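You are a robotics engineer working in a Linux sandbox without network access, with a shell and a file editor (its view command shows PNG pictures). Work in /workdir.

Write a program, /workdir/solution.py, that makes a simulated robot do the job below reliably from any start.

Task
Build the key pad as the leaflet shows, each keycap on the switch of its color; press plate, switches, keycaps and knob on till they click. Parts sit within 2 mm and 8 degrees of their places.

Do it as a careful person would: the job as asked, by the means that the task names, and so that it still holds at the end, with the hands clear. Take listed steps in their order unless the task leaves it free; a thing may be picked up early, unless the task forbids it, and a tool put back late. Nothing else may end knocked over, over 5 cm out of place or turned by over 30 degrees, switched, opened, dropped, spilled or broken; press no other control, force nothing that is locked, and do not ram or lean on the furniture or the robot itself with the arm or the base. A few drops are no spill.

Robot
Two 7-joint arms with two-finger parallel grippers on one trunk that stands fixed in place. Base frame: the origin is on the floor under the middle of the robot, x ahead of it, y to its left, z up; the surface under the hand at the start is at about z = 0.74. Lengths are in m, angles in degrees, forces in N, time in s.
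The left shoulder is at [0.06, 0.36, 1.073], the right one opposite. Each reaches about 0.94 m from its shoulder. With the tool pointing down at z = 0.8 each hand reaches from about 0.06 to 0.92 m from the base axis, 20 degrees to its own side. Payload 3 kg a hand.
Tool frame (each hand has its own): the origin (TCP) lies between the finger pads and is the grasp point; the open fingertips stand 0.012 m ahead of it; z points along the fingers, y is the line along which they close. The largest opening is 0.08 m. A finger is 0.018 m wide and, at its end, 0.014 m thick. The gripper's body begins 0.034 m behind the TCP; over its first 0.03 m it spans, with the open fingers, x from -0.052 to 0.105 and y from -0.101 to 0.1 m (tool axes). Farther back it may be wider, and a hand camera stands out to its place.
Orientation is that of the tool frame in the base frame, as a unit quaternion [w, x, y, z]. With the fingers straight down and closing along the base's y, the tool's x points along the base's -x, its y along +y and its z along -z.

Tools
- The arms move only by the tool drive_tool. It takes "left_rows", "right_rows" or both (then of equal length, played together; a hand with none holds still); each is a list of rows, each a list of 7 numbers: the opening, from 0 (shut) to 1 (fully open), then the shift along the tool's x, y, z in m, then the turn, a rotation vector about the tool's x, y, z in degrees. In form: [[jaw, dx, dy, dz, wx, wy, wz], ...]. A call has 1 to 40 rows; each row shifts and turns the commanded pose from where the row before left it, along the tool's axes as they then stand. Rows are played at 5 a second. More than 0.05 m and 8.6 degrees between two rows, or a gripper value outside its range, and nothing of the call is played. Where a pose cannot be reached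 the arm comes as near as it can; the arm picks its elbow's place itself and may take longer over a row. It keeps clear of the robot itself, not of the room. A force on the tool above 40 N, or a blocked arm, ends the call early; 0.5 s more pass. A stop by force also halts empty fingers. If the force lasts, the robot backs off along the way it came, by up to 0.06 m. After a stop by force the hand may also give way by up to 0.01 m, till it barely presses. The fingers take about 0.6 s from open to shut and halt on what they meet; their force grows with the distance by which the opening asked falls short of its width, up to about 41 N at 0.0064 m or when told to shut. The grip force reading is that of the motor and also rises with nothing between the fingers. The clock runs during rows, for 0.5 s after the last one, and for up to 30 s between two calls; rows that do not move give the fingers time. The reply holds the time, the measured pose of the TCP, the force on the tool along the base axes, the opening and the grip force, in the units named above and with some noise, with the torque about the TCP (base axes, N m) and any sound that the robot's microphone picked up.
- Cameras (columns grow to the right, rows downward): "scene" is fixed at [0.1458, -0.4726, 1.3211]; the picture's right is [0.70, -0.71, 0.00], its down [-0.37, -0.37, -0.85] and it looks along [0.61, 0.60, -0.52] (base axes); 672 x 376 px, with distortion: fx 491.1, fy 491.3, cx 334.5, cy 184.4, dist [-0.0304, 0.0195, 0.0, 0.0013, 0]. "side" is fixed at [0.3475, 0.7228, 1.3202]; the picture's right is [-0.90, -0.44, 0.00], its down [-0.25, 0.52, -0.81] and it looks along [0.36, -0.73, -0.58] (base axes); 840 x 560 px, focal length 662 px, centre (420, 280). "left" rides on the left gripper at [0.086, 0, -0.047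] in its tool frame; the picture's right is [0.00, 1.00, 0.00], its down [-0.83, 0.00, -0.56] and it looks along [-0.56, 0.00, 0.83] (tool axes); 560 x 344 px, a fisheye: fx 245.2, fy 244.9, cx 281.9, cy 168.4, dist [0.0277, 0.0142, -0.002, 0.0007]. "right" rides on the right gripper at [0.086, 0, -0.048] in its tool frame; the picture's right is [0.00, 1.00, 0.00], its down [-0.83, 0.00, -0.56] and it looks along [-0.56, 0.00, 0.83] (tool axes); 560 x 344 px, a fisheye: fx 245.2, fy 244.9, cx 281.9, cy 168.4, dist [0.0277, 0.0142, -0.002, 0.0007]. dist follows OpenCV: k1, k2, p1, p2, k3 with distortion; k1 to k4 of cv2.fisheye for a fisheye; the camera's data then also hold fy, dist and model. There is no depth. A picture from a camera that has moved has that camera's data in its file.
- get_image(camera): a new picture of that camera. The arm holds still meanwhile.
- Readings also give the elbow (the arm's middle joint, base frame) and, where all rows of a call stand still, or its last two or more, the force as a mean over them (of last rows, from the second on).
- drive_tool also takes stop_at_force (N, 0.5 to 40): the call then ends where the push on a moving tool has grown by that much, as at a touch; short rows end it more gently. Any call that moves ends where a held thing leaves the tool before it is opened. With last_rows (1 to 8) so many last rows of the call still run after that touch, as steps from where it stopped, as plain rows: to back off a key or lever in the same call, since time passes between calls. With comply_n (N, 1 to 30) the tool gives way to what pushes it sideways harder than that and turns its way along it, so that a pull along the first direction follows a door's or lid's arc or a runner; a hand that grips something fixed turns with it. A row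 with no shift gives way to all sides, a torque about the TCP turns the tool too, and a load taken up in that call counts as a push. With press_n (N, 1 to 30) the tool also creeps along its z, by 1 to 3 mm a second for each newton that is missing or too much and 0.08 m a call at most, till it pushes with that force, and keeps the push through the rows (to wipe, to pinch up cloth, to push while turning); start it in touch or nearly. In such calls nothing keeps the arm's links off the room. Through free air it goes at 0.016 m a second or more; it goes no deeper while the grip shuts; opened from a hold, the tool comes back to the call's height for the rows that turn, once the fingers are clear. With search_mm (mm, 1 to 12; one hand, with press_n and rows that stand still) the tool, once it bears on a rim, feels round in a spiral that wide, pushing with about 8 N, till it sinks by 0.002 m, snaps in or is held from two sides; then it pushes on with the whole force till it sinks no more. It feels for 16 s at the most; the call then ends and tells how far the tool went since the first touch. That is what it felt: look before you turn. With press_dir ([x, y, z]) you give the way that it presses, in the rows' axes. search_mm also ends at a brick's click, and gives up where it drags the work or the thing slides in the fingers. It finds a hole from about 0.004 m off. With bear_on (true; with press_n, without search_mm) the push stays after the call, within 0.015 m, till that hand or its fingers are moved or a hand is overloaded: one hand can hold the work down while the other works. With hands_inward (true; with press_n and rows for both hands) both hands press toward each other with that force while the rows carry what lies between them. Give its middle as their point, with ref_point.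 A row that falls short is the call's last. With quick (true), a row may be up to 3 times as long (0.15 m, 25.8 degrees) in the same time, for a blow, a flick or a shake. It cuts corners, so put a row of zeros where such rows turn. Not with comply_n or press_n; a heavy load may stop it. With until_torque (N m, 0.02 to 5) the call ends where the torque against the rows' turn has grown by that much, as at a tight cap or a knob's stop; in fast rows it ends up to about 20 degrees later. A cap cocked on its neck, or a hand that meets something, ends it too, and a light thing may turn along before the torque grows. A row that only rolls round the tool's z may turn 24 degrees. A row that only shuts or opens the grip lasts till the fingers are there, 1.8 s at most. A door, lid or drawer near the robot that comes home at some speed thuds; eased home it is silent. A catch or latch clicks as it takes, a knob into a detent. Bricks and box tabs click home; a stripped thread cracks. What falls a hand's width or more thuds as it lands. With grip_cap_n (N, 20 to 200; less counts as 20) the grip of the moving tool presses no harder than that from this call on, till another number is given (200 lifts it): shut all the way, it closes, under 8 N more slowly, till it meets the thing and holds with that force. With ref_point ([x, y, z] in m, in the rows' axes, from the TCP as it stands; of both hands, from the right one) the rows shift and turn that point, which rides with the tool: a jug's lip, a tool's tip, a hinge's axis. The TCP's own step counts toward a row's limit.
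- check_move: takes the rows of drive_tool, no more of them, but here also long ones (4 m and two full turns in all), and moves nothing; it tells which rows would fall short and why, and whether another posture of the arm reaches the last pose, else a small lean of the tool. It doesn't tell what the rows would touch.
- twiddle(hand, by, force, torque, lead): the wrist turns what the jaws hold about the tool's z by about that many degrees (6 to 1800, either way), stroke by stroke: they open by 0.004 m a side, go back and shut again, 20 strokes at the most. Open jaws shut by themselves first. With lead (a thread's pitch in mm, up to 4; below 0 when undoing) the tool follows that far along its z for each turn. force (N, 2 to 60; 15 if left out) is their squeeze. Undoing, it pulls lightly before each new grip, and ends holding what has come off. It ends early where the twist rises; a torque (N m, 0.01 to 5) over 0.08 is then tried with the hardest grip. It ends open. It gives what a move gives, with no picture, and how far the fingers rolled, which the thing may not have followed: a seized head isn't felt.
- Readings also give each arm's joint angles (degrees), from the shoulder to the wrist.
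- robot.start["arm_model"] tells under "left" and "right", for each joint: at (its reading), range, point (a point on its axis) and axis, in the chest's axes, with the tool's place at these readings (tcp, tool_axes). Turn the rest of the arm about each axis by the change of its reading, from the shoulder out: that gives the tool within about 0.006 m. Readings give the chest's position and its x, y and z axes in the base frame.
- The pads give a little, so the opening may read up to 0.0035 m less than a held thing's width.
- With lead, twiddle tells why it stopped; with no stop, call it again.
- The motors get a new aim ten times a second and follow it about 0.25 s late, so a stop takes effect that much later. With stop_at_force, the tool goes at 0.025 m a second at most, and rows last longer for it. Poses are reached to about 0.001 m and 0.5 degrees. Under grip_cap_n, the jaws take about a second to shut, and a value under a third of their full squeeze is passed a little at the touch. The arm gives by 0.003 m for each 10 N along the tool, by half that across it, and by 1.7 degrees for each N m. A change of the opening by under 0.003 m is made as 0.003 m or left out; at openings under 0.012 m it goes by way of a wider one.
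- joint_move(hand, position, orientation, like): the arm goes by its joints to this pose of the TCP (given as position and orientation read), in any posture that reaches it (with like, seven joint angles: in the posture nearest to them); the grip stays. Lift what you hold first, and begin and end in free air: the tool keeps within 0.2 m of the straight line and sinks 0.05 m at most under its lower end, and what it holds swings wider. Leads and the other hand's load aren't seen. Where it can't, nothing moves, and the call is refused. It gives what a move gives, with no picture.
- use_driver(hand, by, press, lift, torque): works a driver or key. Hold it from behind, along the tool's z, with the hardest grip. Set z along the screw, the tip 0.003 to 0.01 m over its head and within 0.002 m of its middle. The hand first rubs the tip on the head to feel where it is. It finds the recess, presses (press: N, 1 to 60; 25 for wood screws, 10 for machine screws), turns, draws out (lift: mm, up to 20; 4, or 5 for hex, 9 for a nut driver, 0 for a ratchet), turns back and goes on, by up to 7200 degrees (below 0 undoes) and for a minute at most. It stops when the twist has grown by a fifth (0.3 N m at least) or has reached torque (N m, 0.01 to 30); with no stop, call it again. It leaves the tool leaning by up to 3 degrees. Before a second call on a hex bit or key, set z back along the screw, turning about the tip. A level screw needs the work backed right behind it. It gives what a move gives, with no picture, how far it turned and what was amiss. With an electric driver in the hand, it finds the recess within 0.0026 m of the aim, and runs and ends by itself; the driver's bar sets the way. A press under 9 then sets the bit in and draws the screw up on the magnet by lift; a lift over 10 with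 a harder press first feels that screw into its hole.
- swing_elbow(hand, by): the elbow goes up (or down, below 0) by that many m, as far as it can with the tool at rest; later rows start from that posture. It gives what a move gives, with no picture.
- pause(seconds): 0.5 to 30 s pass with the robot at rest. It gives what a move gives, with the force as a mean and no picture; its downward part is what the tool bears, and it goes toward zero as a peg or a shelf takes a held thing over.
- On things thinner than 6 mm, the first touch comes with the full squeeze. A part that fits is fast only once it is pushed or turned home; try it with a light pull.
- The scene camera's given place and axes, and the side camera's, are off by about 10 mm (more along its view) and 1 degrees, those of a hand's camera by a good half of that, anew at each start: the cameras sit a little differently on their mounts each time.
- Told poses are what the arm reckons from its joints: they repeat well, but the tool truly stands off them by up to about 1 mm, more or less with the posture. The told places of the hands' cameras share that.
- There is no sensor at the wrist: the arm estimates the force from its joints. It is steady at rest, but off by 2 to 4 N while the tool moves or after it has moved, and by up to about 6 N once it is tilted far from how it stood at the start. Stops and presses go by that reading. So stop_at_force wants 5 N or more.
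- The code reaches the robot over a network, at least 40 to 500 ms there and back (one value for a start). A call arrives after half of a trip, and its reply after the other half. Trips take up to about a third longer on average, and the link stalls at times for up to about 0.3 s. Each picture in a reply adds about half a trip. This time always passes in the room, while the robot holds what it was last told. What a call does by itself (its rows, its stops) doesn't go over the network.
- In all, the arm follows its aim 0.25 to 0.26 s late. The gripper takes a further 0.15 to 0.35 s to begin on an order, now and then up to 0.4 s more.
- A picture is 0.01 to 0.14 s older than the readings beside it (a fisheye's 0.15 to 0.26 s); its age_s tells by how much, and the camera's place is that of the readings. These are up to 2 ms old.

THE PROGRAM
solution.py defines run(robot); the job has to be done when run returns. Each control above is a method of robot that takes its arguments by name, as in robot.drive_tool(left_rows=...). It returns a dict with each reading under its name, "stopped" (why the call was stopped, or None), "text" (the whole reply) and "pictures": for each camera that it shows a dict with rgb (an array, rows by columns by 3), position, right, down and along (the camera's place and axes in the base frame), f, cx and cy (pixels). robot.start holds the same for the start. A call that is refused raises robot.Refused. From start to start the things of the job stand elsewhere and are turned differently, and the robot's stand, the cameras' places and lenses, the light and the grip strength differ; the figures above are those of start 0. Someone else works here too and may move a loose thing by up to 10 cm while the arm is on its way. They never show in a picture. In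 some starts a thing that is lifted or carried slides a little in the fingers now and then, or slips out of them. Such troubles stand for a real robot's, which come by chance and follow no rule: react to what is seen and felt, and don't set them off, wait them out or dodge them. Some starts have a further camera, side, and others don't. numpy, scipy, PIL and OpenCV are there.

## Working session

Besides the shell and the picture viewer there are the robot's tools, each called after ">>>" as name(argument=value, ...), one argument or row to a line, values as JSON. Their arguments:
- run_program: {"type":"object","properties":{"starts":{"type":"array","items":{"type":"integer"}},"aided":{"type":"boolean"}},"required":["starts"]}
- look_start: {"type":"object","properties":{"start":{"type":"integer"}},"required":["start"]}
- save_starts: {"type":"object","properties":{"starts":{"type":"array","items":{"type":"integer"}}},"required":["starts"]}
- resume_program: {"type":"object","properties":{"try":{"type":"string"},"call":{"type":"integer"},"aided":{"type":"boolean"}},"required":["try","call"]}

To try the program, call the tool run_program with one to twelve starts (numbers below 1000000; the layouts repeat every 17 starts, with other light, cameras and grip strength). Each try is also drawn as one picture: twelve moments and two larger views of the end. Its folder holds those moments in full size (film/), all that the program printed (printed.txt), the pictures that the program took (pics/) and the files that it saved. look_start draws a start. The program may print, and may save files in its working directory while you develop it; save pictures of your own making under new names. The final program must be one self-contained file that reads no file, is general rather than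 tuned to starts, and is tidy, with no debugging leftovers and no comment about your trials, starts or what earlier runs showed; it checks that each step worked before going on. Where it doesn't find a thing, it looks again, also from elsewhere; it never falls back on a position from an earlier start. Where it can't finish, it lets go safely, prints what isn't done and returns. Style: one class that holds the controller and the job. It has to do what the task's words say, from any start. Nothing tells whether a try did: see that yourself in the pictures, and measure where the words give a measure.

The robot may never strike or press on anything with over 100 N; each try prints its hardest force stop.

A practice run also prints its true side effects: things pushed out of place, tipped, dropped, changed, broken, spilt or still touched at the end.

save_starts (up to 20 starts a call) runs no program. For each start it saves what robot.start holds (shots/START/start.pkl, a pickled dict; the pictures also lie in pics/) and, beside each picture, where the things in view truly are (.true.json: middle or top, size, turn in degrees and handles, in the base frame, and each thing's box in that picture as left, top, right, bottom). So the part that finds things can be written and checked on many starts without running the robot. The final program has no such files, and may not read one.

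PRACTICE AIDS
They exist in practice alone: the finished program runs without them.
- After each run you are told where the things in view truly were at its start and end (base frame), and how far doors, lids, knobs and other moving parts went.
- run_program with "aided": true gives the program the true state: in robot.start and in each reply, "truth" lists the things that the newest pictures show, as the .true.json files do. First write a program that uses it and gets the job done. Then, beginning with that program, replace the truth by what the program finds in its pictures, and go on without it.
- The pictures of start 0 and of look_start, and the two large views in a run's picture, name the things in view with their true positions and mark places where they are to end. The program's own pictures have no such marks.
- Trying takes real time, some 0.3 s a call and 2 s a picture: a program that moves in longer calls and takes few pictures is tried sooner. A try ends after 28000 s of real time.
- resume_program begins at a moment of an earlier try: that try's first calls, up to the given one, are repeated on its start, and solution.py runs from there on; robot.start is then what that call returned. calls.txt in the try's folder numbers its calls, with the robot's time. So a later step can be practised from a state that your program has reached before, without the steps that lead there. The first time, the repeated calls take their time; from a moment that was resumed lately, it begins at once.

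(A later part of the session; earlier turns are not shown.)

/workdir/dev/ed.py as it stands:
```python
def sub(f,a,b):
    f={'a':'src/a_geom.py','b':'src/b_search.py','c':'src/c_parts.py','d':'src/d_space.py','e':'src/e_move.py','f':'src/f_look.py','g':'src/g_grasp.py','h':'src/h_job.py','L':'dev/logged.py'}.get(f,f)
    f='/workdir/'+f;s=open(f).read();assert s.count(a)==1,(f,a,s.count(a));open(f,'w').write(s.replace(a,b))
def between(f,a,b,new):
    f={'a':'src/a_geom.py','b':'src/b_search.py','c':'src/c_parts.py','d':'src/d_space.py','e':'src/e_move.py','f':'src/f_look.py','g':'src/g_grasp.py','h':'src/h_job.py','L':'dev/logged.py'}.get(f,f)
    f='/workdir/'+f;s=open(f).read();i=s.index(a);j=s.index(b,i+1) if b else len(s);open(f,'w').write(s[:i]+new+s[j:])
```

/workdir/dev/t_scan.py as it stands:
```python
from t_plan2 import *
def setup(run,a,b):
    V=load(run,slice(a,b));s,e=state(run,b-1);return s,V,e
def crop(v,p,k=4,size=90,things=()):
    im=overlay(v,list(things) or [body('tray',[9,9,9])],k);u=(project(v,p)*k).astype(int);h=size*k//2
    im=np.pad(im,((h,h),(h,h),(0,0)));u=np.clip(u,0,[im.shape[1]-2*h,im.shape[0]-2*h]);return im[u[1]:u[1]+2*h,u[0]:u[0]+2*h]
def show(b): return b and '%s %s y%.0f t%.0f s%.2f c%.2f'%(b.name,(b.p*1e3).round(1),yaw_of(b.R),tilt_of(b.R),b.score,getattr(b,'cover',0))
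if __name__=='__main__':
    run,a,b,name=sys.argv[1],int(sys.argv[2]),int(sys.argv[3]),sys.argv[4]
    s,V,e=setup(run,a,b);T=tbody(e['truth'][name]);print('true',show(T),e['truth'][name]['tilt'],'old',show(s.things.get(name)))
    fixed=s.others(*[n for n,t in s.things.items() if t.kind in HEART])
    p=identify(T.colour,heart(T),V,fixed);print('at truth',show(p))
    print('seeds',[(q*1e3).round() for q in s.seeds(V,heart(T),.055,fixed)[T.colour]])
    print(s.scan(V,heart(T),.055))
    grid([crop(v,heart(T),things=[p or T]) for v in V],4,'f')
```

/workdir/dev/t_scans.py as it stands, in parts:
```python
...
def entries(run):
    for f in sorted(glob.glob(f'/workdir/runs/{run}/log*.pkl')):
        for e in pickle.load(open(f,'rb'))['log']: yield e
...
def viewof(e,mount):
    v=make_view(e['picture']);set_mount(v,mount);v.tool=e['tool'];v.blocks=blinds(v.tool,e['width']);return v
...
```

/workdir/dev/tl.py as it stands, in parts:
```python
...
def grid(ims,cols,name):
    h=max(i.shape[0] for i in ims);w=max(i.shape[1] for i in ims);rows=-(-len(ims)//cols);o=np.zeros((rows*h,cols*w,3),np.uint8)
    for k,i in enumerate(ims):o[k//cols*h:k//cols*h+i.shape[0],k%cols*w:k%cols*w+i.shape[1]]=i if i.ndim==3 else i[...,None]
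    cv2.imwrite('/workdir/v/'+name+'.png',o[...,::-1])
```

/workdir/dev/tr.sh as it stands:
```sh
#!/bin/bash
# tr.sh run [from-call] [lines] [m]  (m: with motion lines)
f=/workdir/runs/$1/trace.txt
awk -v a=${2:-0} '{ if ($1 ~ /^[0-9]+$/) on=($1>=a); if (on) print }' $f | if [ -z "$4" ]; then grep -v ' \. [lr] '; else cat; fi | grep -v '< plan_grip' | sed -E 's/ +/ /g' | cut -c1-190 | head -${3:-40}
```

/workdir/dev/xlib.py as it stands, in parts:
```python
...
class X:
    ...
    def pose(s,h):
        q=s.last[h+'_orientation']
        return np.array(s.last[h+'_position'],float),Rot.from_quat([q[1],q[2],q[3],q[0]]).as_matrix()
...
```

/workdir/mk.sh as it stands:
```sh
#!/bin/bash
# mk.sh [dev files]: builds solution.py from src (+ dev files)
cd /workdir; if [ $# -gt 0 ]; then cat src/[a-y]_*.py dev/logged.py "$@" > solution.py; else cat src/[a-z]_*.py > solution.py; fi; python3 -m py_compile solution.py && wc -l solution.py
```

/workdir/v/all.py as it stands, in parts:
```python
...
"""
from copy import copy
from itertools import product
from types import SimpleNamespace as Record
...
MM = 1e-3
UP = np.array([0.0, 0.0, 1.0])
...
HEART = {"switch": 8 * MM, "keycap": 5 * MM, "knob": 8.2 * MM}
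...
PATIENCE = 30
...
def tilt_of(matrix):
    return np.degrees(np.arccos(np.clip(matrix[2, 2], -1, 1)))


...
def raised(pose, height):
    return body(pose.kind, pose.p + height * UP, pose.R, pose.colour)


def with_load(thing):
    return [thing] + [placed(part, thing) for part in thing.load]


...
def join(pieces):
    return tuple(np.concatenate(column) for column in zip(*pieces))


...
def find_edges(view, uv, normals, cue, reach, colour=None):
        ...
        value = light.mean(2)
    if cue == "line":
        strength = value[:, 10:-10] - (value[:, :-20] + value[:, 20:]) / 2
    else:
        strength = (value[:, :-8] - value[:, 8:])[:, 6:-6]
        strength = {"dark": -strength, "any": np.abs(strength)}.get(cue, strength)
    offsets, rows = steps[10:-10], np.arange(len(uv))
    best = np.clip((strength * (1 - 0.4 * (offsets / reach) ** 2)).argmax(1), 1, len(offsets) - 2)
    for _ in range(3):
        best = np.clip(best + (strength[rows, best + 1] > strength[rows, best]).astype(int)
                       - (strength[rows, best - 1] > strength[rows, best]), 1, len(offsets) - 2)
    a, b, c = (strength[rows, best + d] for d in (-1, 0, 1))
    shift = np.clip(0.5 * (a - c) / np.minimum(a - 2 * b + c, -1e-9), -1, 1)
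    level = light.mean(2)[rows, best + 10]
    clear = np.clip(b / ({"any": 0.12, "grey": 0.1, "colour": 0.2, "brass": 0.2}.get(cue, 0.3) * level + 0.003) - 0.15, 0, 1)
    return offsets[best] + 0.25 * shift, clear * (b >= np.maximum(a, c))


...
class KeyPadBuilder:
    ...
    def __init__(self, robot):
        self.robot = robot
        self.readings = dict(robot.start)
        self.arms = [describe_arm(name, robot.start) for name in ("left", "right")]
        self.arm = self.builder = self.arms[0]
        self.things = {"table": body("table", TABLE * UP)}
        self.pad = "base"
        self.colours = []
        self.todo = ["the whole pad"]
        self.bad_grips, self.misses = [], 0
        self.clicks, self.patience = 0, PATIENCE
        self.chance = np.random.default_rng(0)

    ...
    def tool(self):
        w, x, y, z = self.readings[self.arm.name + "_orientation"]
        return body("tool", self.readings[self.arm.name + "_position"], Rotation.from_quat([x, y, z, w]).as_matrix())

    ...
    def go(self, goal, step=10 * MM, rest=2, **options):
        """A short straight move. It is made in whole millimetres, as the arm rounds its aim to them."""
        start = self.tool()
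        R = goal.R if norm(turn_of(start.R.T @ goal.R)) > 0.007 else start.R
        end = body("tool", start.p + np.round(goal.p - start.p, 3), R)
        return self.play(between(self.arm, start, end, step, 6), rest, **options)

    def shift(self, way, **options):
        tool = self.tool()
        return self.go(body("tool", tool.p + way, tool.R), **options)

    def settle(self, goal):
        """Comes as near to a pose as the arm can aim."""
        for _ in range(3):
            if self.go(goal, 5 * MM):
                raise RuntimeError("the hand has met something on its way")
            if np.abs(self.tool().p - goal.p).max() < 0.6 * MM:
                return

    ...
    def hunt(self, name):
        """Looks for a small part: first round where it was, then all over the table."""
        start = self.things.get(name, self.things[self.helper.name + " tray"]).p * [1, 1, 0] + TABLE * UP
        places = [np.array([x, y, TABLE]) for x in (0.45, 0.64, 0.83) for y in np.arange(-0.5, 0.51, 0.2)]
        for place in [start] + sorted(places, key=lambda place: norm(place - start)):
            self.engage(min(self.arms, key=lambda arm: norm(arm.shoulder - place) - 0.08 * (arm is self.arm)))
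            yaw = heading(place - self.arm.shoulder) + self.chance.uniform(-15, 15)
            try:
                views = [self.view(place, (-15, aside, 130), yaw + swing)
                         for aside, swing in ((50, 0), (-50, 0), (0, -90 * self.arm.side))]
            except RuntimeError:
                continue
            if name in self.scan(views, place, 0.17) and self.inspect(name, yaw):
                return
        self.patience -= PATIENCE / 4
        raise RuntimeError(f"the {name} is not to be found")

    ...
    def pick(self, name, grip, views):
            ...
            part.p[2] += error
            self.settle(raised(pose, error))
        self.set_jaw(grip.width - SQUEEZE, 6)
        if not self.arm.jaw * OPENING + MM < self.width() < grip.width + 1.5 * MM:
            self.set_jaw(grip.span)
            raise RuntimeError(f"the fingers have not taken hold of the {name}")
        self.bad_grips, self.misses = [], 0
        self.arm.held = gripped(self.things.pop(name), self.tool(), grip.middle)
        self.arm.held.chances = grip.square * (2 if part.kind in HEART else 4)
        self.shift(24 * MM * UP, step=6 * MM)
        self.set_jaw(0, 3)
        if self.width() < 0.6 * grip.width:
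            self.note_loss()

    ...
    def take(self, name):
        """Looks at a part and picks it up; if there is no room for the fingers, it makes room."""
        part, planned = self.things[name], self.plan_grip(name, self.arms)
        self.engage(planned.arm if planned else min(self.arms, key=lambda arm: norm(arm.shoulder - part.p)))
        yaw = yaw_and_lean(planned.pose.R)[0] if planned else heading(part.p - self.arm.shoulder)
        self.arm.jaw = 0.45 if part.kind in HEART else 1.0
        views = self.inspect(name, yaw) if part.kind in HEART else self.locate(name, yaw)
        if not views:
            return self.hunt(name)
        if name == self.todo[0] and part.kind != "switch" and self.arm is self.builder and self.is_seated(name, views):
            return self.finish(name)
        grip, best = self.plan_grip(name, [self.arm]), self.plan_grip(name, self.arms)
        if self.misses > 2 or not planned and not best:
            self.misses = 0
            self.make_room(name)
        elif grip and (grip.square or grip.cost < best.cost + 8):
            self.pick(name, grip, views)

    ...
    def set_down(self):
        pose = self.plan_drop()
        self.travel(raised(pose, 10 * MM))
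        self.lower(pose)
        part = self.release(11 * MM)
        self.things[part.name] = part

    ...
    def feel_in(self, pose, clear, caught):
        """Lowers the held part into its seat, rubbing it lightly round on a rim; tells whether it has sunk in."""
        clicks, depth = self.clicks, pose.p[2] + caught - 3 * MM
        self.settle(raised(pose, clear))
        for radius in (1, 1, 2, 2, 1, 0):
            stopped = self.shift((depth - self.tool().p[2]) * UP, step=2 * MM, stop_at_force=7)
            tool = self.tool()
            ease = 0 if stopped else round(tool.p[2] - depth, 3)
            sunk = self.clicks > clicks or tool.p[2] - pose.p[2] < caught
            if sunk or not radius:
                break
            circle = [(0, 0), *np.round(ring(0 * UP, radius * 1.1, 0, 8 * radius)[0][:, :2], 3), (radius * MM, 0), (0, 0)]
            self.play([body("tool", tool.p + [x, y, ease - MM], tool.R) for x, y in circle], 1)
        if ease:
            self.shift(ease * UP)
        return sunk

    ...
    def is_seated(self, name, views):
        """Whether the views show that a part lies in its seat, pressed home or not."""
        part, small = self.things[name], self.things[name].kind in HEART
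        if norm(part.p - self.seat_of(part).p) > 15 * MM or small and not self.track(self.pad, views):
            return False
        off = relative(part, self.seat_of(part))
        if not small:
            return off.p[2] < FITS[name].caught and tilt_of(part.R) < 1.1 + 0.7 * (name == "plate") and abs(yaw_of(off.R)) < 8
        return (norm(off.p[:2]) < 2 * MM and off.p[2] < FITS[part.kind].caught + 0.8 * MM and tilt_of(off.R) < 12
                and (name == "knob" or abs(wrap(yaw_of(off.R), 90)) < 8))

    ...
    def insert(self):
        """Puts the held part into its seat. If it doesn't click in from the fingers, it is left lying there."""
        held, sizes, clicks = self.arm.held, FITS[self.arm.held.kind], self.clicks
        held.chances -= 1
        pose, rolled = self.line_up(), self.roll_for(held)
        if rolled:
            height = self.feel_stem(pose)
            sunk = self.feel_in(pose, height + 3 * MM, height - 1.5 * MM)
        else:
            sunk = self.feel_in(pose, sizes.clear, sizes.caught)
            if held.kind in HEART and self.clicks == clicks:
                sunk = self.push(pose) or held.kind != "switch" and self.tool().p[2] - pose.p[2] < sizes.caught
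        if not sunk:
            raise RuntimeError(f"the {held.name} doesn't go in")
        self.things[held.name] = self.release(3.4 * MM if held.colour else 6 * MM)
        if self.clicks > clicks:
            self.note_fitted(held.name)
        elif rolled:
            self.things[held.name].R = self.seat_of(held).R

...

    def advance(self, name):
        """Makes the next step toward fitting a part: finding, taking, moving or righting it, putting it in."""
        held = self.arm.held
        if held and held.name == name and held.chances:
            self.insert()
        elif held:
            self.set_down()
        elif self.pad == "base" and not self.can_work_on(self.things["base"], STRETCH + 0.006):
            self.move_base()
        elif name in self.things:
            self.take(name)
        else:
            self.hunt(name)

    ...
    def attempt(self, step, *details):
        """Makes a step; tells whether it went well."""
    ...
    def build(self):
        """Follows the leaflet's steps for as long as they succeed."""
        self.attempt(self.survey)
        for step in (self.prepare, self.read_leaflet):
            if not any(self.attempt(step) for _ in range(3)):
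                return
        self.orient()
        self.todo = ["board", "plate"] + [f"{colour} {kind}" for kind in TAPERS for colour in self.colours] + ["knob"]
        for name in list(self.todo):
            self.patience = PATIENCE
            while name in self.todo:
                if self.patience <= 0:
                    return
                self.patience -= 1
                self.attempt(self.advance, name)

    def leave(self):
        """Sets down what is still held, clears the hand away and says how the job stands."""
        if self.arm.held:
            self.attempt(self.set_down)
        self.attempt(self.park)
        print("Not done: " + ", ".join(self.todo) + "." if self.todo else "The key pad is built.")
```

```bash
cd /workdir; dev/tr.sh 041_start2 44 100 m | cut -c1-165 | head -95
```

```text
 44 15 92 . l 8 [665.2 122. 801.5] F [0.1 2.2 0.3] w57.0 
 45 16 92 < check_hold [<board [1.44 0.62 6.21] y0.1 t179.8 s0.00>, 0.9896] <board [1.44 0.62 6.21] y0.1 t179.8 s0.00> true [ 0.71 -0.37 6.3 ] t0 (0.1s)
 45 16 92 < track base True <base [666.15 121.75 739.77] y-29.8 t0.1 s0.91> (0.0s)
 45 16 92 < line_up <tool [665.15 123.02 765.97] y-29.6 t179.9 s0.00> (0.2s)
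 45 16 92 > feel_in [<tool [665.15 123.02 765.97] y-29.6 t179.9 s0.00>, 0.015, 0.0017]
 46 16 94 . l 5 [665.4 123.5 780.8] F [-0.6 -0.8 0.8] w57.0 
 47 16 97 . l 9 [666.2 122.9 765.7] F [-1.5 -0.7 4.8] w57.0 
 48 16 99 . l 1 [666.2 122.9 765.7] F [-0.9 -0.9 3.8] w57.0 
 48 16 99 < feel_in True (0.0s)
 49 16 101 . l 0 [666.3 123. 765.3] F [-0.4 -0.8 2. ] w62.7 
 50 16 103 . l 5 [665.4 123.2 793.3] F [-1.1 -0.8 -1.9] w62.7 
 50 16 103 > take [board]
 50 16 103 > locate [board, -29.69]
 51 16 110 . l 27 [658.4 85.8 873.4] F [ 0.8 0.2 -0.9] w79.7 
 52 16 112 . l 2 [658.6 86.9 844.9] F [-2.5 0.3 -0.1] w79.7 
 53 17 112 < match board <board [666.07 121.9 759.92] y-29.7 t0.3 s1.00> (0.6s)
 54 17 115 . l 3 [691. 147.6 844.7] F [-0.3 -0.9 -0.7] w79.7 
 55 18 115 < track board True <board [666.23 121.94 759.57] y-29.7 t0.1 s1.00> (0.0s)
 55 18 115 < locate <board [666.23 121.94 759.57] y-29.7 t0.1 s1.00> (0.7s)
 55 18 115 < is_seated board True (0.0s)
 55 18 115 > finish [board]
 55 18 115 > take [plate]
 55 18 115 > locate [plate, -91.42]
 56 18 119 . l 12 [604.9 317.7 874.2] F [-0.1 -2.3 0.8] w79.7 
 57 18 121 . l 2 [604.2 319.6 843.4] F [-1.4 0.8 0.6] w79.7 
 58 19 121 < match plate <plate [639.63 327.94 758.92] y-91.3 t0.3 s1.00> (0.3s)
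 59 19 124 . l 4 [675. 316.9 844. ] F [-0.3 0.6 -0.2] w79.7 
 60 20 124 < track plate True <plate [639.77 327.84 758.57] y-91.4 t0.3 s1.00> (0.0s)
 60 20 124 < locate <plate [639.77 327.84 758.57] y-91.4 t0.3 s1.00> (0.4s)
 60 20 124 < is_seated plate False (0.0s)
 60 20 124 > pick [plate, <grip left sq1 c0.4 o66.0 [639.76 327.86 764.87] y-91 l0>, [<>, <>]]
 61 20 126 . l 3 [639.7 327.6 797.1] F [-1. -0.6 1.1] w65.9 
 63 21 129 . l 5 [639.8 327.7 776.9] F [-0.4 -0. -0.2] w65.9 
 64 21 132 . l 7 [639.7 327.7 765.5] F [-0.4 -0.6 1.1] w65.9 
 65 21 134 . l 0 [639.7 327.7 765.6] F [-0.4 -0.6 1.2] w57.6 
 66 21 136 . l 5 [639.4 327.6 788.7] F [-0.7 -1.3 -1.6] w57.6 
 67 21 138 . l 0 [639.4 327.6 788.5] F [-0.7 -1.3 -1.6] w57.3 
 67 21 138 < pick None <plate [0.21 0. 6.79] y180.0 t179.8 s0.00> (0.1s)
 67 21 138 > insert []
 67 21 138 > line_up []
 68 21 142 . l 16 [724. 204. 835.3] F [-2.2 0.5 -0.1] w57.3 
 69 21 142 * swing_elbow left [ 27. 42. -16. 95. 16. 45. -26.] -> [ 16. 40. -3. 96. 3. 44. -18.] [0.4 0.6 0.4]
 70 21 146 . l 4 [724.8 203.3 805.1] F [-0.4 -0.9 -0.1] w57.3 
 71 22 146 < match base <base [666.44 121.97 739.28] y-29.8 t0.5 s0.82> (0.1s)
 72 22 150 . l 8 [666.1 122.6 806.4] F [-1.2 0.8 -0.3] w57.3 
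 73 23 150 < check_hold [<plate [ 1.14 -0.81 6.82] y180.0 t179.8 s0.00>, 0.9083] <plate [ 1.14 -0.81 6.82] y180.0 t179.8 s0.00> true [0.79 1.16 6.4 ] t0 (0.1s)
 73 23 150 < track base True <base [666.53 121.5 738.94] y-29.6 t0.7 s0.74> (0.0s)
 73 23 150 < line_up <tool [667.66 121.89 770.77] y150.4 t179.5 s0.00> (0.3s)
 73 23 150 > feel_in [<tool [667.66 121.89 770.77] y150.4 t179.5 s0.00>, 0.011, 0.0032]
 74 23 153 . l 6 [668.3 121.1 780.8] F [-0.3 -1. 1.1] w57.3 
 75 23 154 . l 1 [667. 121.3 782. ] F [ 0.6 -0.6 -0.8] w57.3 
 76 23 156 . l 1 [668.4 122.9 781.4] F [ 0.6 -0.3 -0.5] w57.3 
 77 23 158 . l 6 [668. 122.7 777.7] F [-0.2 -1.4 1.4] w57.3 stopped in row 5 (left hand): the force on the tool changed 
 78 23 161 . l 11 [668. 122.8 776.6] F [-2.2 -1.6 -1.6] w57.3 
 79 23 163 . l 4 [668.2 122.9 773.4] F [-1.2 -1.7 2.3] w57.3 stopped in row 5 (left hand): the force on the tool changed 
 79 23 163 < feel_in True (0.0s)
 80 23 165 . l 0 [668.2 122.8 772.5] F [-0.8 -2.2 1.4] w63.4 
 81 23 167 . l 5 [668.6 122.5 800.2] F [-0.4 -0.2 -0. ] w63.4 
 81 23 167 > take [plate]
 81 23 167 > locate [plate, -29.77]
 82 23 169 . l 3 [657.8 87.8 851.9] F [-0. -0.6 -1.9] w80.0 
 83 24 169 < match plate <plate [667.29 122.53 766.96] y-29.7 t1.7 s0.98> (0.3s)
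 84 24 172 . l 3 [693.5 147.9 852. ] F [-1. -1.2 0.4] w80.0 
 85 25 172 < track plate True <plate [667.38 122.49 766.94] y-29.7 t1.7 s0.99> (0.0s)
 85 25 172 < locate <plate [667.38 122.49 766.94] y-29.7 t1.7 s0.99> (0.4s)
 85 25 172 < is_seated plate True (0.0s)
 85 25 172 > finish [plate]
 85 25 172 > press [<plate [667.38 122.49 766.94] y-29.7 t1.7 s0.99>]
 86 25 175 . l 3 [666.6 122.8 796.4] F [-0.7 -0.1 -0.8] w0.0 
 87 25 177 . l 4 [668.3 122.5 781. ] F [-0.9 0.3 1.4] w0.0 
 88 25 178 . l 1 [667.3 122.8 779.9] F [0.3 0.8 0.9] w0.0 
 89 25 180 . l 2 [667.4 122.8 779.8] F [0.4 0.4 0.9] w0.0 stopped in row 3 (left hand): the force on the tool changed 
 89 25 180 > push [<tool [667.38 122.49 776.24] y150.3 t180.0 s0.00>]
 90 25 181 . l 0 [667.4 122.8 779.8] F [0.3 0.5 0.9] w0.0 
 91 25 182 . l 1 [667.4 122.8 779.7] F [-1.2 1.2 4.5] w0.0 
 92 25 184 . l 1 [667.4 122.8 779.6] F [-3.2 2.1 8.6] w0.0 
 93 25 185 . l 1 [667.4 122.8 779.5] F [-2. 1.8 11.6] w0.0 
 94 25 187 . l 1 [667.4 122.7 779.5] F [-0.8 3.2 14.8] w0.0 
 95 25 188 . l 1 [667.1 122.6 778.9] F [-3.3 2.5 18.4] w0.0 
 96 25 190 . l 1 [667.1 122.6 778.9] F [-1.9 2.1 19.9] w0.0 
 97 25 191 . l 1 [667.1 122.6 778.8] F [-1.3 2. 23. ] w0.0 
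 98 25 193 . l 1 [667.1 122.6 778.8] F [-3.4 2.9 27. ] w0.0 
 99 25 194 . l 1 [667.1 122.6 778.8] F [-2.5 2.7 30.1] w0.0 
 100 25 196 . l 1 [667.1 122.7 778.8] F [ 1.3 -0.2 32.2] w0.0 
 101 25 197 . l 1 [667.1 122.7 778.7] F [-0.6 0.5 36.2] w0.0 
 102 25 198 . l 1 [667.1 122.7 778.7] F [-1.5 0.9 38.2] w0.0 
 103 25 200 . l 1 [668.6 122.5 779.5] F [ 0.2 -0.3 1.8] w8.6 stopped in row 2 (left hand): the force on the tool passed i
 103 25 200 < push False (0.1s)
 104 25 202 . l 5 [667.5 123. 806.2] F [-1. -2.2 -0.4] w0.0 
 104 25 202 < press False (0.1s)
 104 25 202 ! finish RuntimeError("the plate doesn't click in")
 104 25 202 ! take RuntimeError("the plate doesn't click in")
 104 25 202 > recover []
 104 25 202 > take [plate]
 104 25 202 > locate [plate, -29.68]
```

```bash
cd /workdir/dev && cat > t_tr.py <<'E'
"""t_tr.py run a b names: truth at pictures"""
from t_scans import *
last=None
for k,e in zip(range(int(sys.argv[3])),entries(sys.argv[1])):
    if k<int(sys.argv[2]): continue
    row=' | '.join('%s %s y%.0f t%.0f z%s'%(n[:5],(np.array(e['truth'][n]['centre'])*1e3).round(1),e['truth'][n]['yaw'],e['truth'][n]['tilt'],(np.array(e['truth'][n]['foot_top_z'])*1e3).round(1)) for n in sys.argv[4:])
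    if row!=last: print(k+1,e['call'],row)
    last=row
E
python t_tr.py 041_start2 14 45 base board plate; ./tr.sh 041_start2 105 70 | cut -c1-150 | head -40
```

```text
15 43 base [667. 123. 754.] y-30 t0 z[740. 769.] | board [708. 214. 808.] y-30 t0 z[796. 820.] | plate [640. 329. 757.] y-91 t0 z[756. 759.]
16 45 base [667. 123. 754.] y-30 t0 z[740. 769.] | board [666. 122. 805.] y-30 t0 z[794. 817.] | plate [640. 329. 757.] y-91 t0 z[756. 759.]
17 53 base [667. 123. 754.] y-30 t0 z[740. 769.] | board [667. 123. 770.] y-30 t0 z[758. 781.] | plate [640. 329. 757.] y-91 t0 z[756. 759.]
22 71 base [667. 123. 754.] y-30 t0 z[740. 769.] | board [667. 123. 770.] y-30 t0 z[758. 781.] | plate [724. 204. 797.] y-29 t0 z[796. 799.]
23 73 base [667. 123. 754.] y-30 t0 z[740. 769.] | board [667. 123. 770.] y-30 t0 z[758. 781.] | plate [666. 124. 798.] y-30 t0 z[797. 800.]
24 83 base [668. 123. 754.] y-30 t0 z[740. 769.] | board [671. 121. 769.] y-29 t0 z[757. 781.] | plate [668. 123. 766.] y-30 t1 z[763. 769.]
31 141 base [668. 123. 754.] y-29 t0 z[740. 769.] | board [671. 120. 769.] y-29 t0 z[757. 781.] | plate [626.  31. 798.] y-30 t1 z[796. 801.]
32 143 base [668. 123. 754.] y-29 t0 z[740. 769.] | board [671. 120. 769.] y-29 t0 z[757. 781.] | plate [670. 120. 799.] y-28 t1 z[796. 802.]
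33 158 base [668. 123. 754.] y-29 t0 z[740. 769.] | board [671. 120. 769.] y-29 t0 z[757. 781.] | plate [727. 203. 798.] y-29 t0 z[797. 800.]
34 160 base [668. 123. 754.] y-29 t0 z[740. 769.] | board [671. 120. 769.] y-29 t0 z[757. 781.] | plate [672. 120. 798.] y-30 t1 z[795. 800.]
35 176 base [672. 120. 754.] y-29 t0 z[740. 769.] | board [675. 118. 769.] y-29 t0 z[757. 781.] | plate [631.  28. 799.] y-29 t1 z[797. 801.]
36 178 base [672. 120. 754.] y-29 t0 z[740. 769.] | board [675. 118. 769.] y-29 t0 z[757. 781.] | plate [675. 118. 798.] y-29 t0 z[796. 800.]
37 193 base [672. 120. 754.] y-29 t0 z[740. 769.] | board [675. 118. 769.] y-29 t0 z[757. 781.] | plate [634.  25. 800.] y-29 t1 z[798. 803.]
38 195 base [672. 120. 754.] y-29 t0 z[740. 769.] | board [675. 118. 769.] y-29 t0 z[757. 781.] | plate [675. 118. 798.] y-28 t1 z[796. 801.]
39 215 base [672. 120. 754.] y-29 t0 z[740. 769.] | board [675. 118. 769.] y-29 t0 z[757. 781.] | plate [529. 122. 741.] y-59 t0 z[740. 743.]
42 227 base [672. 120. 754.] y-29 t0 z[740. 769.] | board [675. 118. 769.] y-29 t0 z[757. 781.] | plate [634.  25. 794.] y-29 t0 z[792. 795.]
43 229 base [672. 120. 754.] y-29 t0 z[740. 769.] | board [675. 118. 769.] y-29 t0 z[757. 781.] | plate [675. 118. 797.] y-28 t1 z[795. 799.]
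44 246 base [672. 120. 754.] y-29 t0 z[740. 769.] | board [675. 118. 769.] y-29 t0 z[757. 781.] | plate [731. 202. 794.] y-28 t1 z[791. 796.]
45 248 base [672. 120. 754.] y-29 t0 z[740. 769.] | board [675. 118. 769.] y-29 t0 z[757. 781.] | plate [675. 117. 797.] y-30 t1 z[794. 801.]
 106 26 204 < match plate <plate [666.92 122.58 767.3 ] y-29.7 t1.7 s0.99> (0.4s)
 108 27 207 < track plate True <plate [667.09 122.53 767.14] y-29.8 t1.7 s0.99> (0.0s)
 108 27 207 < locate <plate [667.09 122.53 767.14] y-29.8 t1.7 s0.99> (0.4s)
 108 27 207 < is_seated plate True (0.0s)
 108 27 207 > finish [plate]
 108 27 207 > press [<plate [667.09 122.53 767.14] y-29.8 t1.7 s0.99>]
 111 27 214 > push [<tool [667.09 122.53 776.24] y150.2 t180.0 s0.00>]
 127 27 237 < push False (0.1s)
 128 27 239 < press False (0.1s)
 128 27 239 ! finish RuntimeError("the plate doesn't click in")
 128 27 239 ! take RuntimeError("the plate doesn't click in")
 128 27 239 > recover []
 128 27 239 > take [plate]
 128 27 239 > locate [plate, -29.77]
 130 28 241 < match plate <plate [667.34 122.13 767.35] y-29.8 t1.8 s0.99> (0.4s)
 132 29 244 < track plate True <plate [667.73 122.2 766.71] y-29.7 t2.0 s0.98> (0.0s)
 132 29 244 < locate <plate [667.73 122.2 766.71] y-29.7 t2.0 s0.98> (0.4s)
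 132 29 244 < is_seated plate False (0.0s)
 132 29 244 > pick [plate, <grip left sq1 c1.7 o66.0 [667.5 122.28 774. ] y-30 l2>, [<>, <>]]
 139 30 258 < pick None <plate [-0.38 0. 6.07] y-180.0 t179.8 s0.00> (0.1s)
 139 30 258 > insert []
 139 30 258 > line_up []
 141 31 261 < match base <base [670.66 119.82 738.94] y-28.6 t0.7 s0.78> (0.1s)
 143 32 265 < check_hold [<plate [-0.11 -0.63 4.76] y-179.7 t179.3 s0.00>, 0.9266] <plate [-0.11 -0.63 4.76] y-179.7 t179.3 s0.00> true [-0.1 0.22 3.2
 143 32 265 < track base True <base [670.87 119.65 738.87] y-29.2 t0.5 s0.68> (0.0s)
 143 32 265 < line_up <tool [670.92 120. 768.64] y151.1 t178.9 s0.00> (0.3s)
 143 32 265 > feel_in [<tool [670.92 120. 768.64] y151.1 t178.9 s0.00>, 0.011, 0.0032]
 155 32 297 < feel_in False (0.1s)
 155 32 297 ! insert RuntimeError("the plate doesn't go in")
 155 32 297 > recover []
 156 32 299 > insert []
 156 32 299 > line_up []
 158 33 302 < match base <base [670.49 118.92 738.08] y-30.2 t0.5 s0.77> (0.1s)
 160 34 306 < check_hold [<plate [-0.08 -0.48 4.03] y-179.9 t179.5 s0.00>, 0.9196] <plate [-0.08 -0.48 4.03] y-179.9 t179.5 s0.00> true [-0.52 0.91 2.
 160 34 306 < track base True <base [670.73 119.39 738.37] y-29.5 t0.3 s0.65> (0.0s)
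 160 34 306 < line_up <tool [670.88 120. 767.4 ] y150.7 t179.7 s0.00> (0.3s)
 160 34 306 > feel_in [<tool [670.88 120. 767.4 ] y150.7 t179.7 s0.00>, 0.011, 0.0032]
 173 34 340 < feel_in False (0.1s)
 173 34 340 ! insert RuntimeError("the plate doesn't go in")
 173 34 340 > recover []
```

```bash
cd /workdir/dev && cat > t_pic.py <<'E'
"""t_pic.py run name size k... : crops round a thing"""
from t_scans import *
from t_scan import crop
run,name,size=sys.argv[1],sys.argv[2],int(sys.argv[3]);ks=list(map(int,sys.argv[4:]));ims=[]
for k,e in zip(range(1,max(ks)+1),entries(run)):
    if k in ks:
        p=np.array(e['truth'][name]['centre']) if name[0].isalpha() else np.array(eval(name))*MM
        ims.append(cv2.resize(crop(viewof(e,e['mount']),p,k=3,size=size),(480,480)))
grid(ims,3,'f')
E
python t_pic.py 041_start2 board 260 17 18 24 25 40 41
```

```text
(no output)
```

View /workdir/v/f.png

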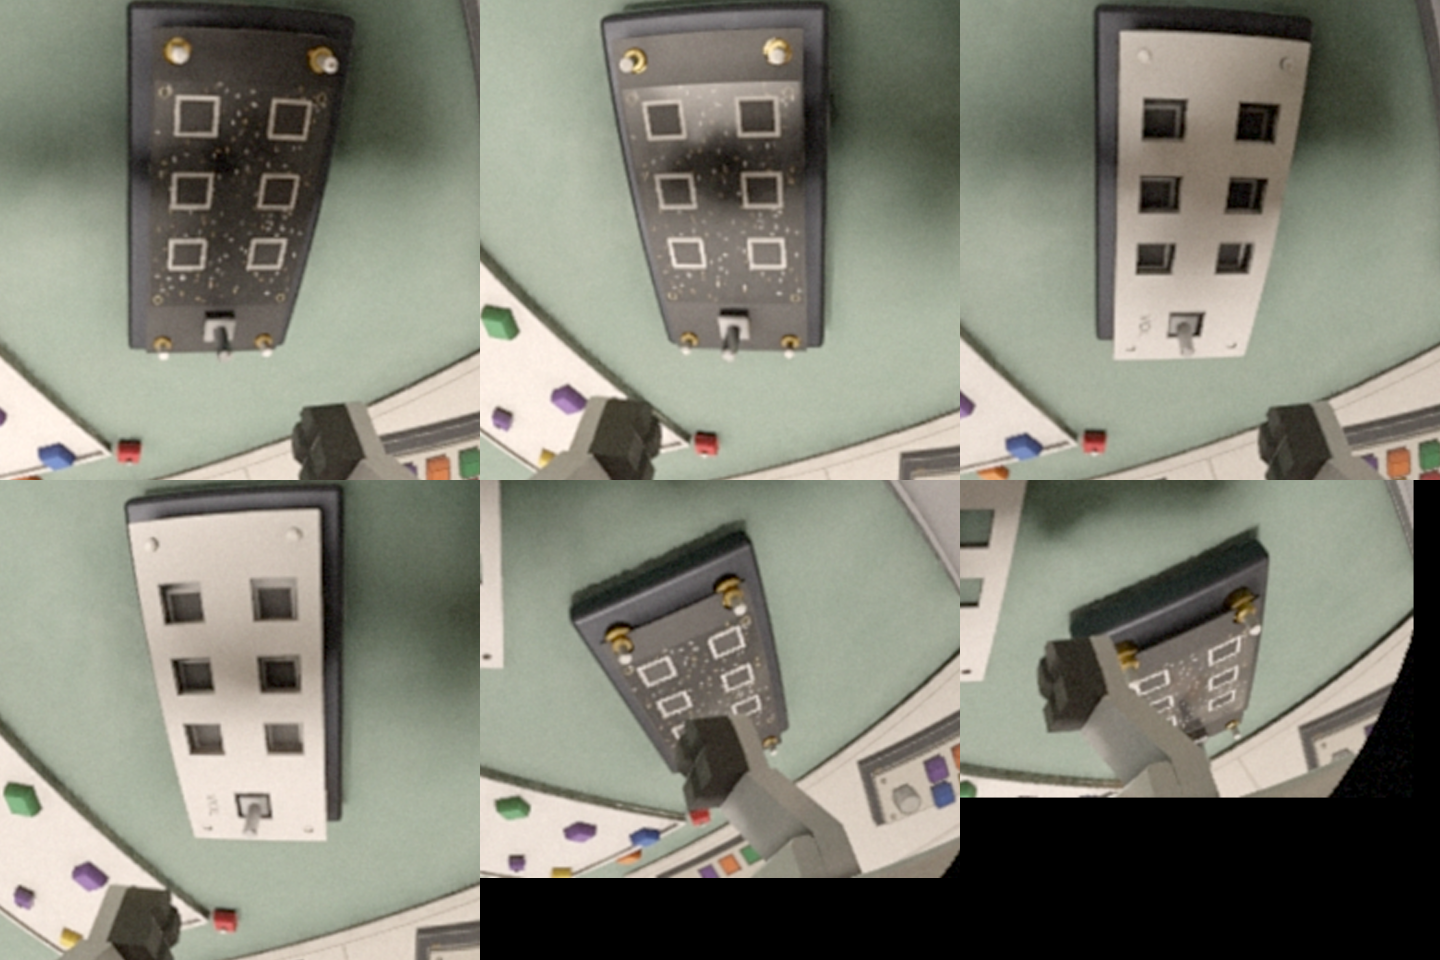

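```bash
cd /workdir && cat > solution.py <<'E'
def run(robot):
    r=robot.get_image(camera='left')
    for t in r['truth']:
        if t['name'] in('pad base','pad circuit board','switch plate'): print(t['name'],t['centre'],t['yaw'],t['tilt'],t['foot_top_z'])
E
```

```text
(no output)
```

>>> resume_program(
  try="041_start2",
  call=78,
  aided=true,
)

```text
start 2: the program ran to its end; ended at 161 s after 1 calls; force stops 0; side effects: pad plate is still touched; picture: runs/042_start2/film.png
truly, at the start (base frame, m): pad base middle [0.667, 0.123, 0.754], turned -30.0 degrees; pad circuit board middle [0.745, 0.308, 0.767], turned 49.0 degrees; switch plate middle [0.64, 0.329, 0.757], turned -91.0 degrees; red switch middle [0.8, 0.004, 0.748], turned -34.0 degrees; yellow switch middle [0.639, -0.155, 0.752], turned 155.0 degrees; blue switch middle [0.805, -0.185, 0.748], turned 155.0 degrees; green switch middle [0.595, -0.055, 0.752], turned 2.0 degrees; orange switch middle [0.606, -0.104, 0.752], turned 84.0 degrees; purple switch middle [0.72, -0.129, 0.752], turned 122.0 degrees; red keycap middle [0.602, -0.155, 0.749], turned -9.0 degrees; yellow keycap middle [0.776, -0.144, 0.749], turned 27.0 degrees; blue keycap middle [0.781, -0.038, 0.749], turned 0.0 degrees; green keycap middle [0.659, -0.033, 0.749], turned -125.0 degrees; orange keycap middle [0.808, -0.087, 0.745], turned -3.0 degrees; purple keycap middle [0.725, -0.048, 0.749], turned 89.0 degrees; volume knob middle [0.657, -0.108, 0.752], turned -114.0 degrees
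truly, at the end (base frame, m): pad base middle [0.667, 0.123, 0.754], turned -30.0 degrees; pad circuit board middle [0.667, 0.123, 0.77], turned -29.0 degrees; switch plate middle [0.668, 0.123, 0.769], turned -30.0 degrees; red switch middle [0.8, 0.004, 0.748], turned -34.0 degrees; yellow switch middle [0.639, -0.155, 0.752], turned 155.0 degrees; blue switch middle [0.805, -0.185, 0.748], turned 155.0 degrees; green switch middle [0.595, -0.055, 0.752], turned 2.0 degrees; orange switch middle [0.606, -0.104, 0.752], turned 84.0 degrees; purple switch middle [0.72, -0.129, 0.752], turned 122.0 degrees; red keycap middle [0.602, -0.155, 0.749], turned -9.0 degrees; yellow keycap middle [0.776, -0.144, 0.749], turned 27.0 degrees; blue keycap middle [0.781, -0.038, 0.749], turned 0.0 degrees; green keycap middle [0.659, -0.033, 0.749], turned -125.0 degrees; orange keycap middle [0.808, -0.087, 0.745], turned -3.0 degrees; purple keycap middle [0.725, -0.048, 0.749], turned 89.0 degrees; volume knob middle [0.657, -0.108, 0.752], turned -114.0 degrees
pad base [0.667, 0.123, 0.754] -30.0 0 [0.74, 0.769]
pad circuit board [0.667, 0.123, 0.77] -29.0 0 [0.758, 0.781]
switch plate [0.668, 0.123, 0.769] -30.0 1 [0.766, 0.771]
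```

>>> resume_program(
  try="041_start2",
  call=79,
  aided=true,
)

```text
start 2: the program ran to its end; ended at 163 s after 1 calls; force stops 0; side effects: pad plate is still touched; picture: runs/043_start2/film.png
truly, at the start (base frame, m): pad base middle [0.667, 0.123, 0.754], turned -30.0 degrees; pad circuit board middle [0.745, 0.308, 0.767], turned 49.0 degrees; switch plate middle [0.64, 0.329, 0.757], turned -91.0 degrees; red switch middle [0.8, 0.004, 0.748], turned -34.0 degrees; yellow switch middle [0.639, -0.155, 0.752], turned 155.0 degrees; blue switch middle [0.805, -0.185, 0.748], turned 155.0 degrees; green switch middle [0.595, -0.055, 0.752], turned 2.0 degrees; orange switch middle [0.606, -0.104, 0.752], turned 84.0 degrees; purple switch middle [0.72, -0.129, 0.752], turned 122.0 degrees; red keycap middle [0.602, -0.155, 0.749], turned -9.0 degrees; yellow keycap middle [0.776, -0.144, 0.749], turned 27.0 degrees; blue keycap middle [0.781, -0.038, 0.749], turned 0.0 degrees; green keycap middle [0.659, -0.033, 0.749], turned -125.0 degrees; orange keycap middle [0.808, -0.087, 0.745], turned -3.0 degrees; purple keycap middle [0.725, -0.048, 0.749], turned 89.0 degrees; volume knob middle [0.657, -0.108, 0.752], turned -114.0 degrees
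truly, at the end (base frame, m): pad base middle [0.668, 0.123, 0.754], turned -30.0 degrees; pad circuit board middle [0.671, 0.121, 0.769], turned -29.0 degrees; switch plate middle [0.668, 0.123, 0.766], turned -30.0 degrees; red switch middle [0.8, 0.004, 0.748], turned -34.0 degrees; yellow switch middle [0.639, -0.155, 0.752], turned 155.0 degrees; blue switch middle [0.805, -0.185, 0.748], turned 155.0 degrees; green switch middle [0.595, -0.055, 0.752], turned 2.0 degrees; orange switch middle [0.606, -0.104, 0.752], turned 84.0 degrees; purple switch middle [0.72, -0.129, 0.752], turned 122.0 degrees; red keycap middle [0.602, -0.155, 0.749], turned -9.0 degrees; yellow keycap middle [0.776, -0.144, 0.749], turned 27.0 degrees; blue keycap middle [0.781, -0.038, 0.749], turned 0.0 degrees; green keycap middle [0.659, -0.033, 0.749], turned -125.0 degrees; orange keycap middle [0.808, -0.087, 0.745], turned -3.0 degrees; purple keycap middle [0.725, -0.048, 0.749], turned 89.0 degrees; volume knob middle [0.657, -0.108, 0.752], turned -114.0 degrees
pad base [0.668, 0.123, 0.754] -30.0 0 [0.74, 0.769]
pad circuit board [0.671, 0.121, 0.769] -29.0 0 [0.757, 0.781]
switch plate [0.668, 0.123, 0.766] -30.0 2 [0.762, 0.769]
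```

```bash
cd /workdir/dev && cat feel.py; python feel.py plate $(ls ../runs | grep -E '^0(3[3579]|41)') 2>&1 | cut -c1-200 | head -50
```

```text
import re,sys
def nums(s): return [float(x) for x in re.findall(r'-?\d+\.?\d*',s)]
pat=sys.argv[1]
for run in sys.argv[2:]:
    L=open(f'/workdir/runs/{run}/trace.txt').read().split('\n');name='';hold=''
    for i,l in enumerate(L):
        if '< pick' in l: name=re.search(r'<([a-z ]+) \[',l[l.index('< pick')+3:]).group(1);w=L[i-1].split(' w')[-1].strip()
        if '< check_hold' in l:
            v=re.findall(r'\[([-\d. ]+)\]',l);hold='seen %s true-held %s'%(re.search(r', ([\d.]+)\]',l).group(1)[:4] if re.search(r', ([\d.]+)\]',l) else '',[round(a-b,1) for a,b in zip(nums(v[-1]),nums(v[-2]))])
        if '> feel_in' in l and re.search(pat,name):
            z=nums(l[l.index('<tool'):])[2];zs=[];j=i+1
            while ' . ' in L[j][14:] and len(L[j])-len(L[j][15:].lstrip())>len(l)-len(l[15:].lstrip()):
                if 'stopped' in L[j] or 'snap' in L[j]: zs.append('%.1f'%(nums(L[j][L[j].index('['):])[2]-z)+'*'*('snap' in L[j]))
                last=nums(L[j][L[j].index('['):])[2]-z;j+=1
            print(run[4:],l[:4],name,w,hold,' '.join(zs[:4]),'end %.1f'%last,'FAIL' if '!' in L[j] else '')
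start1   64 plate 57.1 seen 0.97 true-held [-0.2, 0.1, -0.8] 7.0 end 2.4 
start11   62 plate 57.6 seen 0.85 true-held [0.4, -0.4, -1.5] 2.9 end 2.9 
start2   72 plate 57.3 seen 0.91 true-held [0.3, 1.2, -0.6]  end 1.6 
start6   98 plate 57.3 seen 0.97 true-held [-1.2, 0.3, -0.8] 7.9 end 1.5 
start8   63 plate 57.4 seen 0.97 true-held [0.9, 0.6, -1.6] 2.3 end 2.3 
start9   62 plate 57.5 seen 0.94 true-held [1.1, 0.3, -0.7] 6.4 end 1.6 
start0   69 plate 57.6 seen 0.98 true-held [-1.6, 0.1, -1.5]  end 2.6 
start1   78 plate 57.6 seen 0.96 true-held [0.2, 0.5, -1.4] 6.6 2.2 end 2.2 
start10   79 plate 57.3 seen 0.95 true-held [0.2, -1.7, 0.7]  end 1.5 
start12   78 plate 57.4 seen 0.91 true-held [1.1, 1.3, -1.1]  end 1.8 
start14   73 plate 57.3 seen 0.82 true-held [1.0, -1.2, -0.9]  end 1.2 
start3  118 plate 57.2 seen 0.77 true-held [0.7, -0.9, 0.9] 1.3 end 1.3 
start5  105 plate 57.5 seen 0.85 true-held [1.1, -0.6, -0.7] 6.6 2.3 end 2.3 
start9   92 plate 57.4 seen 0.94 true-held [0.3, -0.5, -0.7]  end 2.0 
start2   73 plate 57.3 seen 0.90 true-held [-0.3, 2.0, -0.4] 6.9 2.6 end 2.6 
start2  143 plate 57.6 seen 0.92 true-held [0.0, 0.8, -1.6] 7.8 7.6 7.6 7.3 end 6.8 
start2  160 plate 57.6 seen 0.91 true-held [-0.4, 1.4, -1.0] 8.3 8.0 7.9 3.8 end 3.6 
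start2  178 plate 57.6 seen 0.88 true-held [-0.5, 1.0, -0.6] 7.4 7.3 7.2 7.2 end 6.9 
start2  195 plate 57.6 seen 0.95 true-held [0.2, 1.4, -1.5] 7.6 7.7 7.4 7.1 end 7.0 
start2  229 plate 57.3 seen 0.95 true-held [0.1, 1.4, -0.7] 8.0 7.7 7.6 7.3 end 7.1 
start2  248 plate 57.3 seen 0.90 true-held [-0.2, 1.6, -2.2] 8.0 7.9 7.8 7.8 end 7.4 
start2  266 plate 57.3 seen 0.95 true-held [-0.9, 1.0, -0.5] 7.5 7.4 7.2 7.0 end 6.8 
start2  283 plate 57.3 seen 0.94 true-held [0.0, 1.3, -1.4] 8.0 7.8 7.8 7.7 end 7.7 
start2  318 plate 57.3 seen 0.93 true-held [-0.1, 0.7, -1.2] 8.1 8.0 7.8 7.4 end 7.2 
start2  336 plate 57.3 seen 0.88 true-held [0.4, 1.4, -0.7] 8.2 8.0 7.9 7.6 end 7.5 
start2  355 plate 57.3 seen 0.89 true-held [-0.6, 1.2, -1.4] 7.3 7.4 7.3 7.0 end 6.6 
start2  374 plate 57.3 seen 0.89 true-held [-0.4, 1.4, -1.5] 8.0 8.0 7.9 7.8 end 7.8 
start2  408 plate 57.3 seen 0.91 true-held [-0.6, 0.9, -1.2] 7.8 7.6 7.6 7.3 end 6.9 
start2  425 plate 57.3 seen 0.90 true-held [-0.5, 1.6, -0.4] 7.9 7.8 7.7 7.4 end 6.7 
start2  443 plate 57.3 seen 0.90 true-held [-0.1, 1.2, -0.5] 8.4 8.3 7.9 7.6 end 7.7 
start2  460 plate 57.3 seen 0.88 true-held [-0.0, 1.5, -1.2] 8.0 7.7 7.5 7.4 end 3.7 
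start2  494 plate 57.3 seen 0.95 true-held [0.2, 1.3, -1.8] 8.1 8.0 7.7 4.5 end 3.1 
start4   92 plate 57.6 seen 1 true-held [0.5, -0.6, -0.8] 3.5 3.3 3.1 end 3.1 
start6   81 plate 57.3 seen 0.87 true-held [0.5, -0.9, -1.4]  end 1.4 
start7   74 plate 57.3 seen 0.90 true-held [-0.8, -0.0, -1.8]  end 1.6 
```

```bash
cd /workdir/dev && grep -h -B1 'is_seated plate' ../runs/0{33,35,37,39,41}_*/trace.txt | grep -A1 locate | sed -E 's/ +/ /g' | awk '/locate/{t=$(NF-2);z=$(NF-4)} /is_seated/{ if ($7=="True" || z>763) print z,t,$7}' | tr '\n' ';'; python - <<'E'
from ed import *
sub('e','''        for _ in range(3):
            if self.go(goal, 5 * MM):''','''        for _ in range(6):
            if self.go(goal, 5 * MM):''')
sub('e','''        self.clicks, self.patience = 0, PATIENCE
''','''        self.clicks, self.spent = 0, Counter()
''')
sub('a','''from copy import copy
''','''from collections import Counter
from copy import copy
''')
sub('f','''        self.patience -= PATIENCE / 4
''','''        self.spent[name] += PATIENCE / 4
''')
between('h','''        for name in list(self.todo):
''','''    def leave(self):''','''        while self.todo and self.spent[self.todo[0]] < PATIENCE:
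            self.spent[self.todo[0]] += 1
            self.attempt(self.advance, self.todo[0])

''')
sub('h','''        elif held:
            self.set_down()
''','''        elif held:
            self.set_down()
            if held.name == "plate" and held.refused:
                self.redo_board()
''')
sub('h','''    def advance(self, name):''','''    def redo_board(self):
        """The board has to be put on anew: if the plate won't go on, it may have been pushed out of its seat."""
        base = self.things["base"]
        self.things["board"], base.load = with_load(base)[1], []
        self.todo.insert(0, "board")
        self.doubted = True

    def advance(self, name):''')
sub('g','''        self.arm.held.chances = grip.square * (2 if part.kind in HEART else 4)
''','''        self.arm.held.chances, self.arm.held.refused = grip.square * (2 if part.kind in HEART else 3), False
''')
sub('g','''        self.bad_grips, self.misses = [], 0
        self.arm.held = gripped''','''        self.bad_grips, self.misses, self.doubted = [], 0, False
        self.arm.held = gripped''')
sub('e','''        self.bad_grips, self.misses = [], 0
''','''        self.bad_grips, self.misses, self.doubted = [], 0, False
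''')
sub('g','''        if name == self.todo[0] and part.kind != "switch" and self.arm is self.builder and self.is_seated(name, views):
''','''        if (name == self.todo[0] and part.kind != "switch" and self.arm is self.builder and not self.doubted
                and self.is_seated(name, views)):
''')
sub('g','''        if not sunk:
            raise RuntimeError(f"the {held.name} doesn't go in")''','''        if not sunk:
            held.refused = True
            raise RuntimeError(f"the {held.name} doesn't go in")''')
sub('g','''        clicks, depth = self.clicks, pose.p[2] + caught - 3 * MM
        self.settle(raised(pose, clear))
        for radius in (1, 1, 2, 2, 1, 0):
            stopped = self.shift((depth - self.tool().p[2]) * UP, step=2 * MM, stop_at_force=7)
''','''        clicks, depth, small = self.clicks, pose.p[2] + caught - 3 * MM, self.arm.held.kind in HEART
        self.settle(raised(pose, clear))
        for radius in (1, 1, 2, 2, 1, 0):
            stopped = self.shift((depth - self.tool().p[2]) * UP, step=(1 + small) * MM, stop_at_force=5 + 2 * small)
''')
E
cat > x33.py <<'E'
def script(s):
    s.cap=300;s.redo_board()
    while s.todo[0] in('board','plate') and s.spent[s.todo[0]]<12:
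        s.spent[s.todo[0]]+=1;s.attempt(s.advance,s.todo[0])
E
cat > x32.py <<'E'
def script(s):
    s.cap=260;name=s.todo[0]
    while name in s.todo and s.spent[name]<PATIENCE:
        s.spent[name]+=1;s.attempt(s.advance,s.todo[0])
E
python mkres.py 041_start2 38 dev/x33.py
```

```text
765.03] t0.2 True;764.54] t0.3 True;766.02] t0.1 True;764.73] t0.5 True;764.43] t0.3 True;] t0.3 True;765.38] t0.3 True;764.92] t0.2 True;] t0.2 True;764.76] t0.1 True;765.85] t0.1 True;766.55] t0.2 True;] t0.1 False;764.36] t0.2 True;765.48] t0.3 True;766.94] t1.7 True;767.14] t1.7 True;766.71] t2.0 False;] t0.3 False;765.34] t0.1 True;764.87] t0.2 True;764.88] t0.2 True;1859 solution.py
call 215 t 439.7 locate
```

```bash
cd /workdir/dev && python - <<'E'
from ed import *
sub('g','tilt_of(part.R) < 1.1 + 0.7 * (name == "plate") and','tilt_of(part.R) < 1.1 and')
E
python mkres.py 041_start2 38 dev/x33.py
```

```text
1859 solution.py
call 215 t 439.7 locate
```

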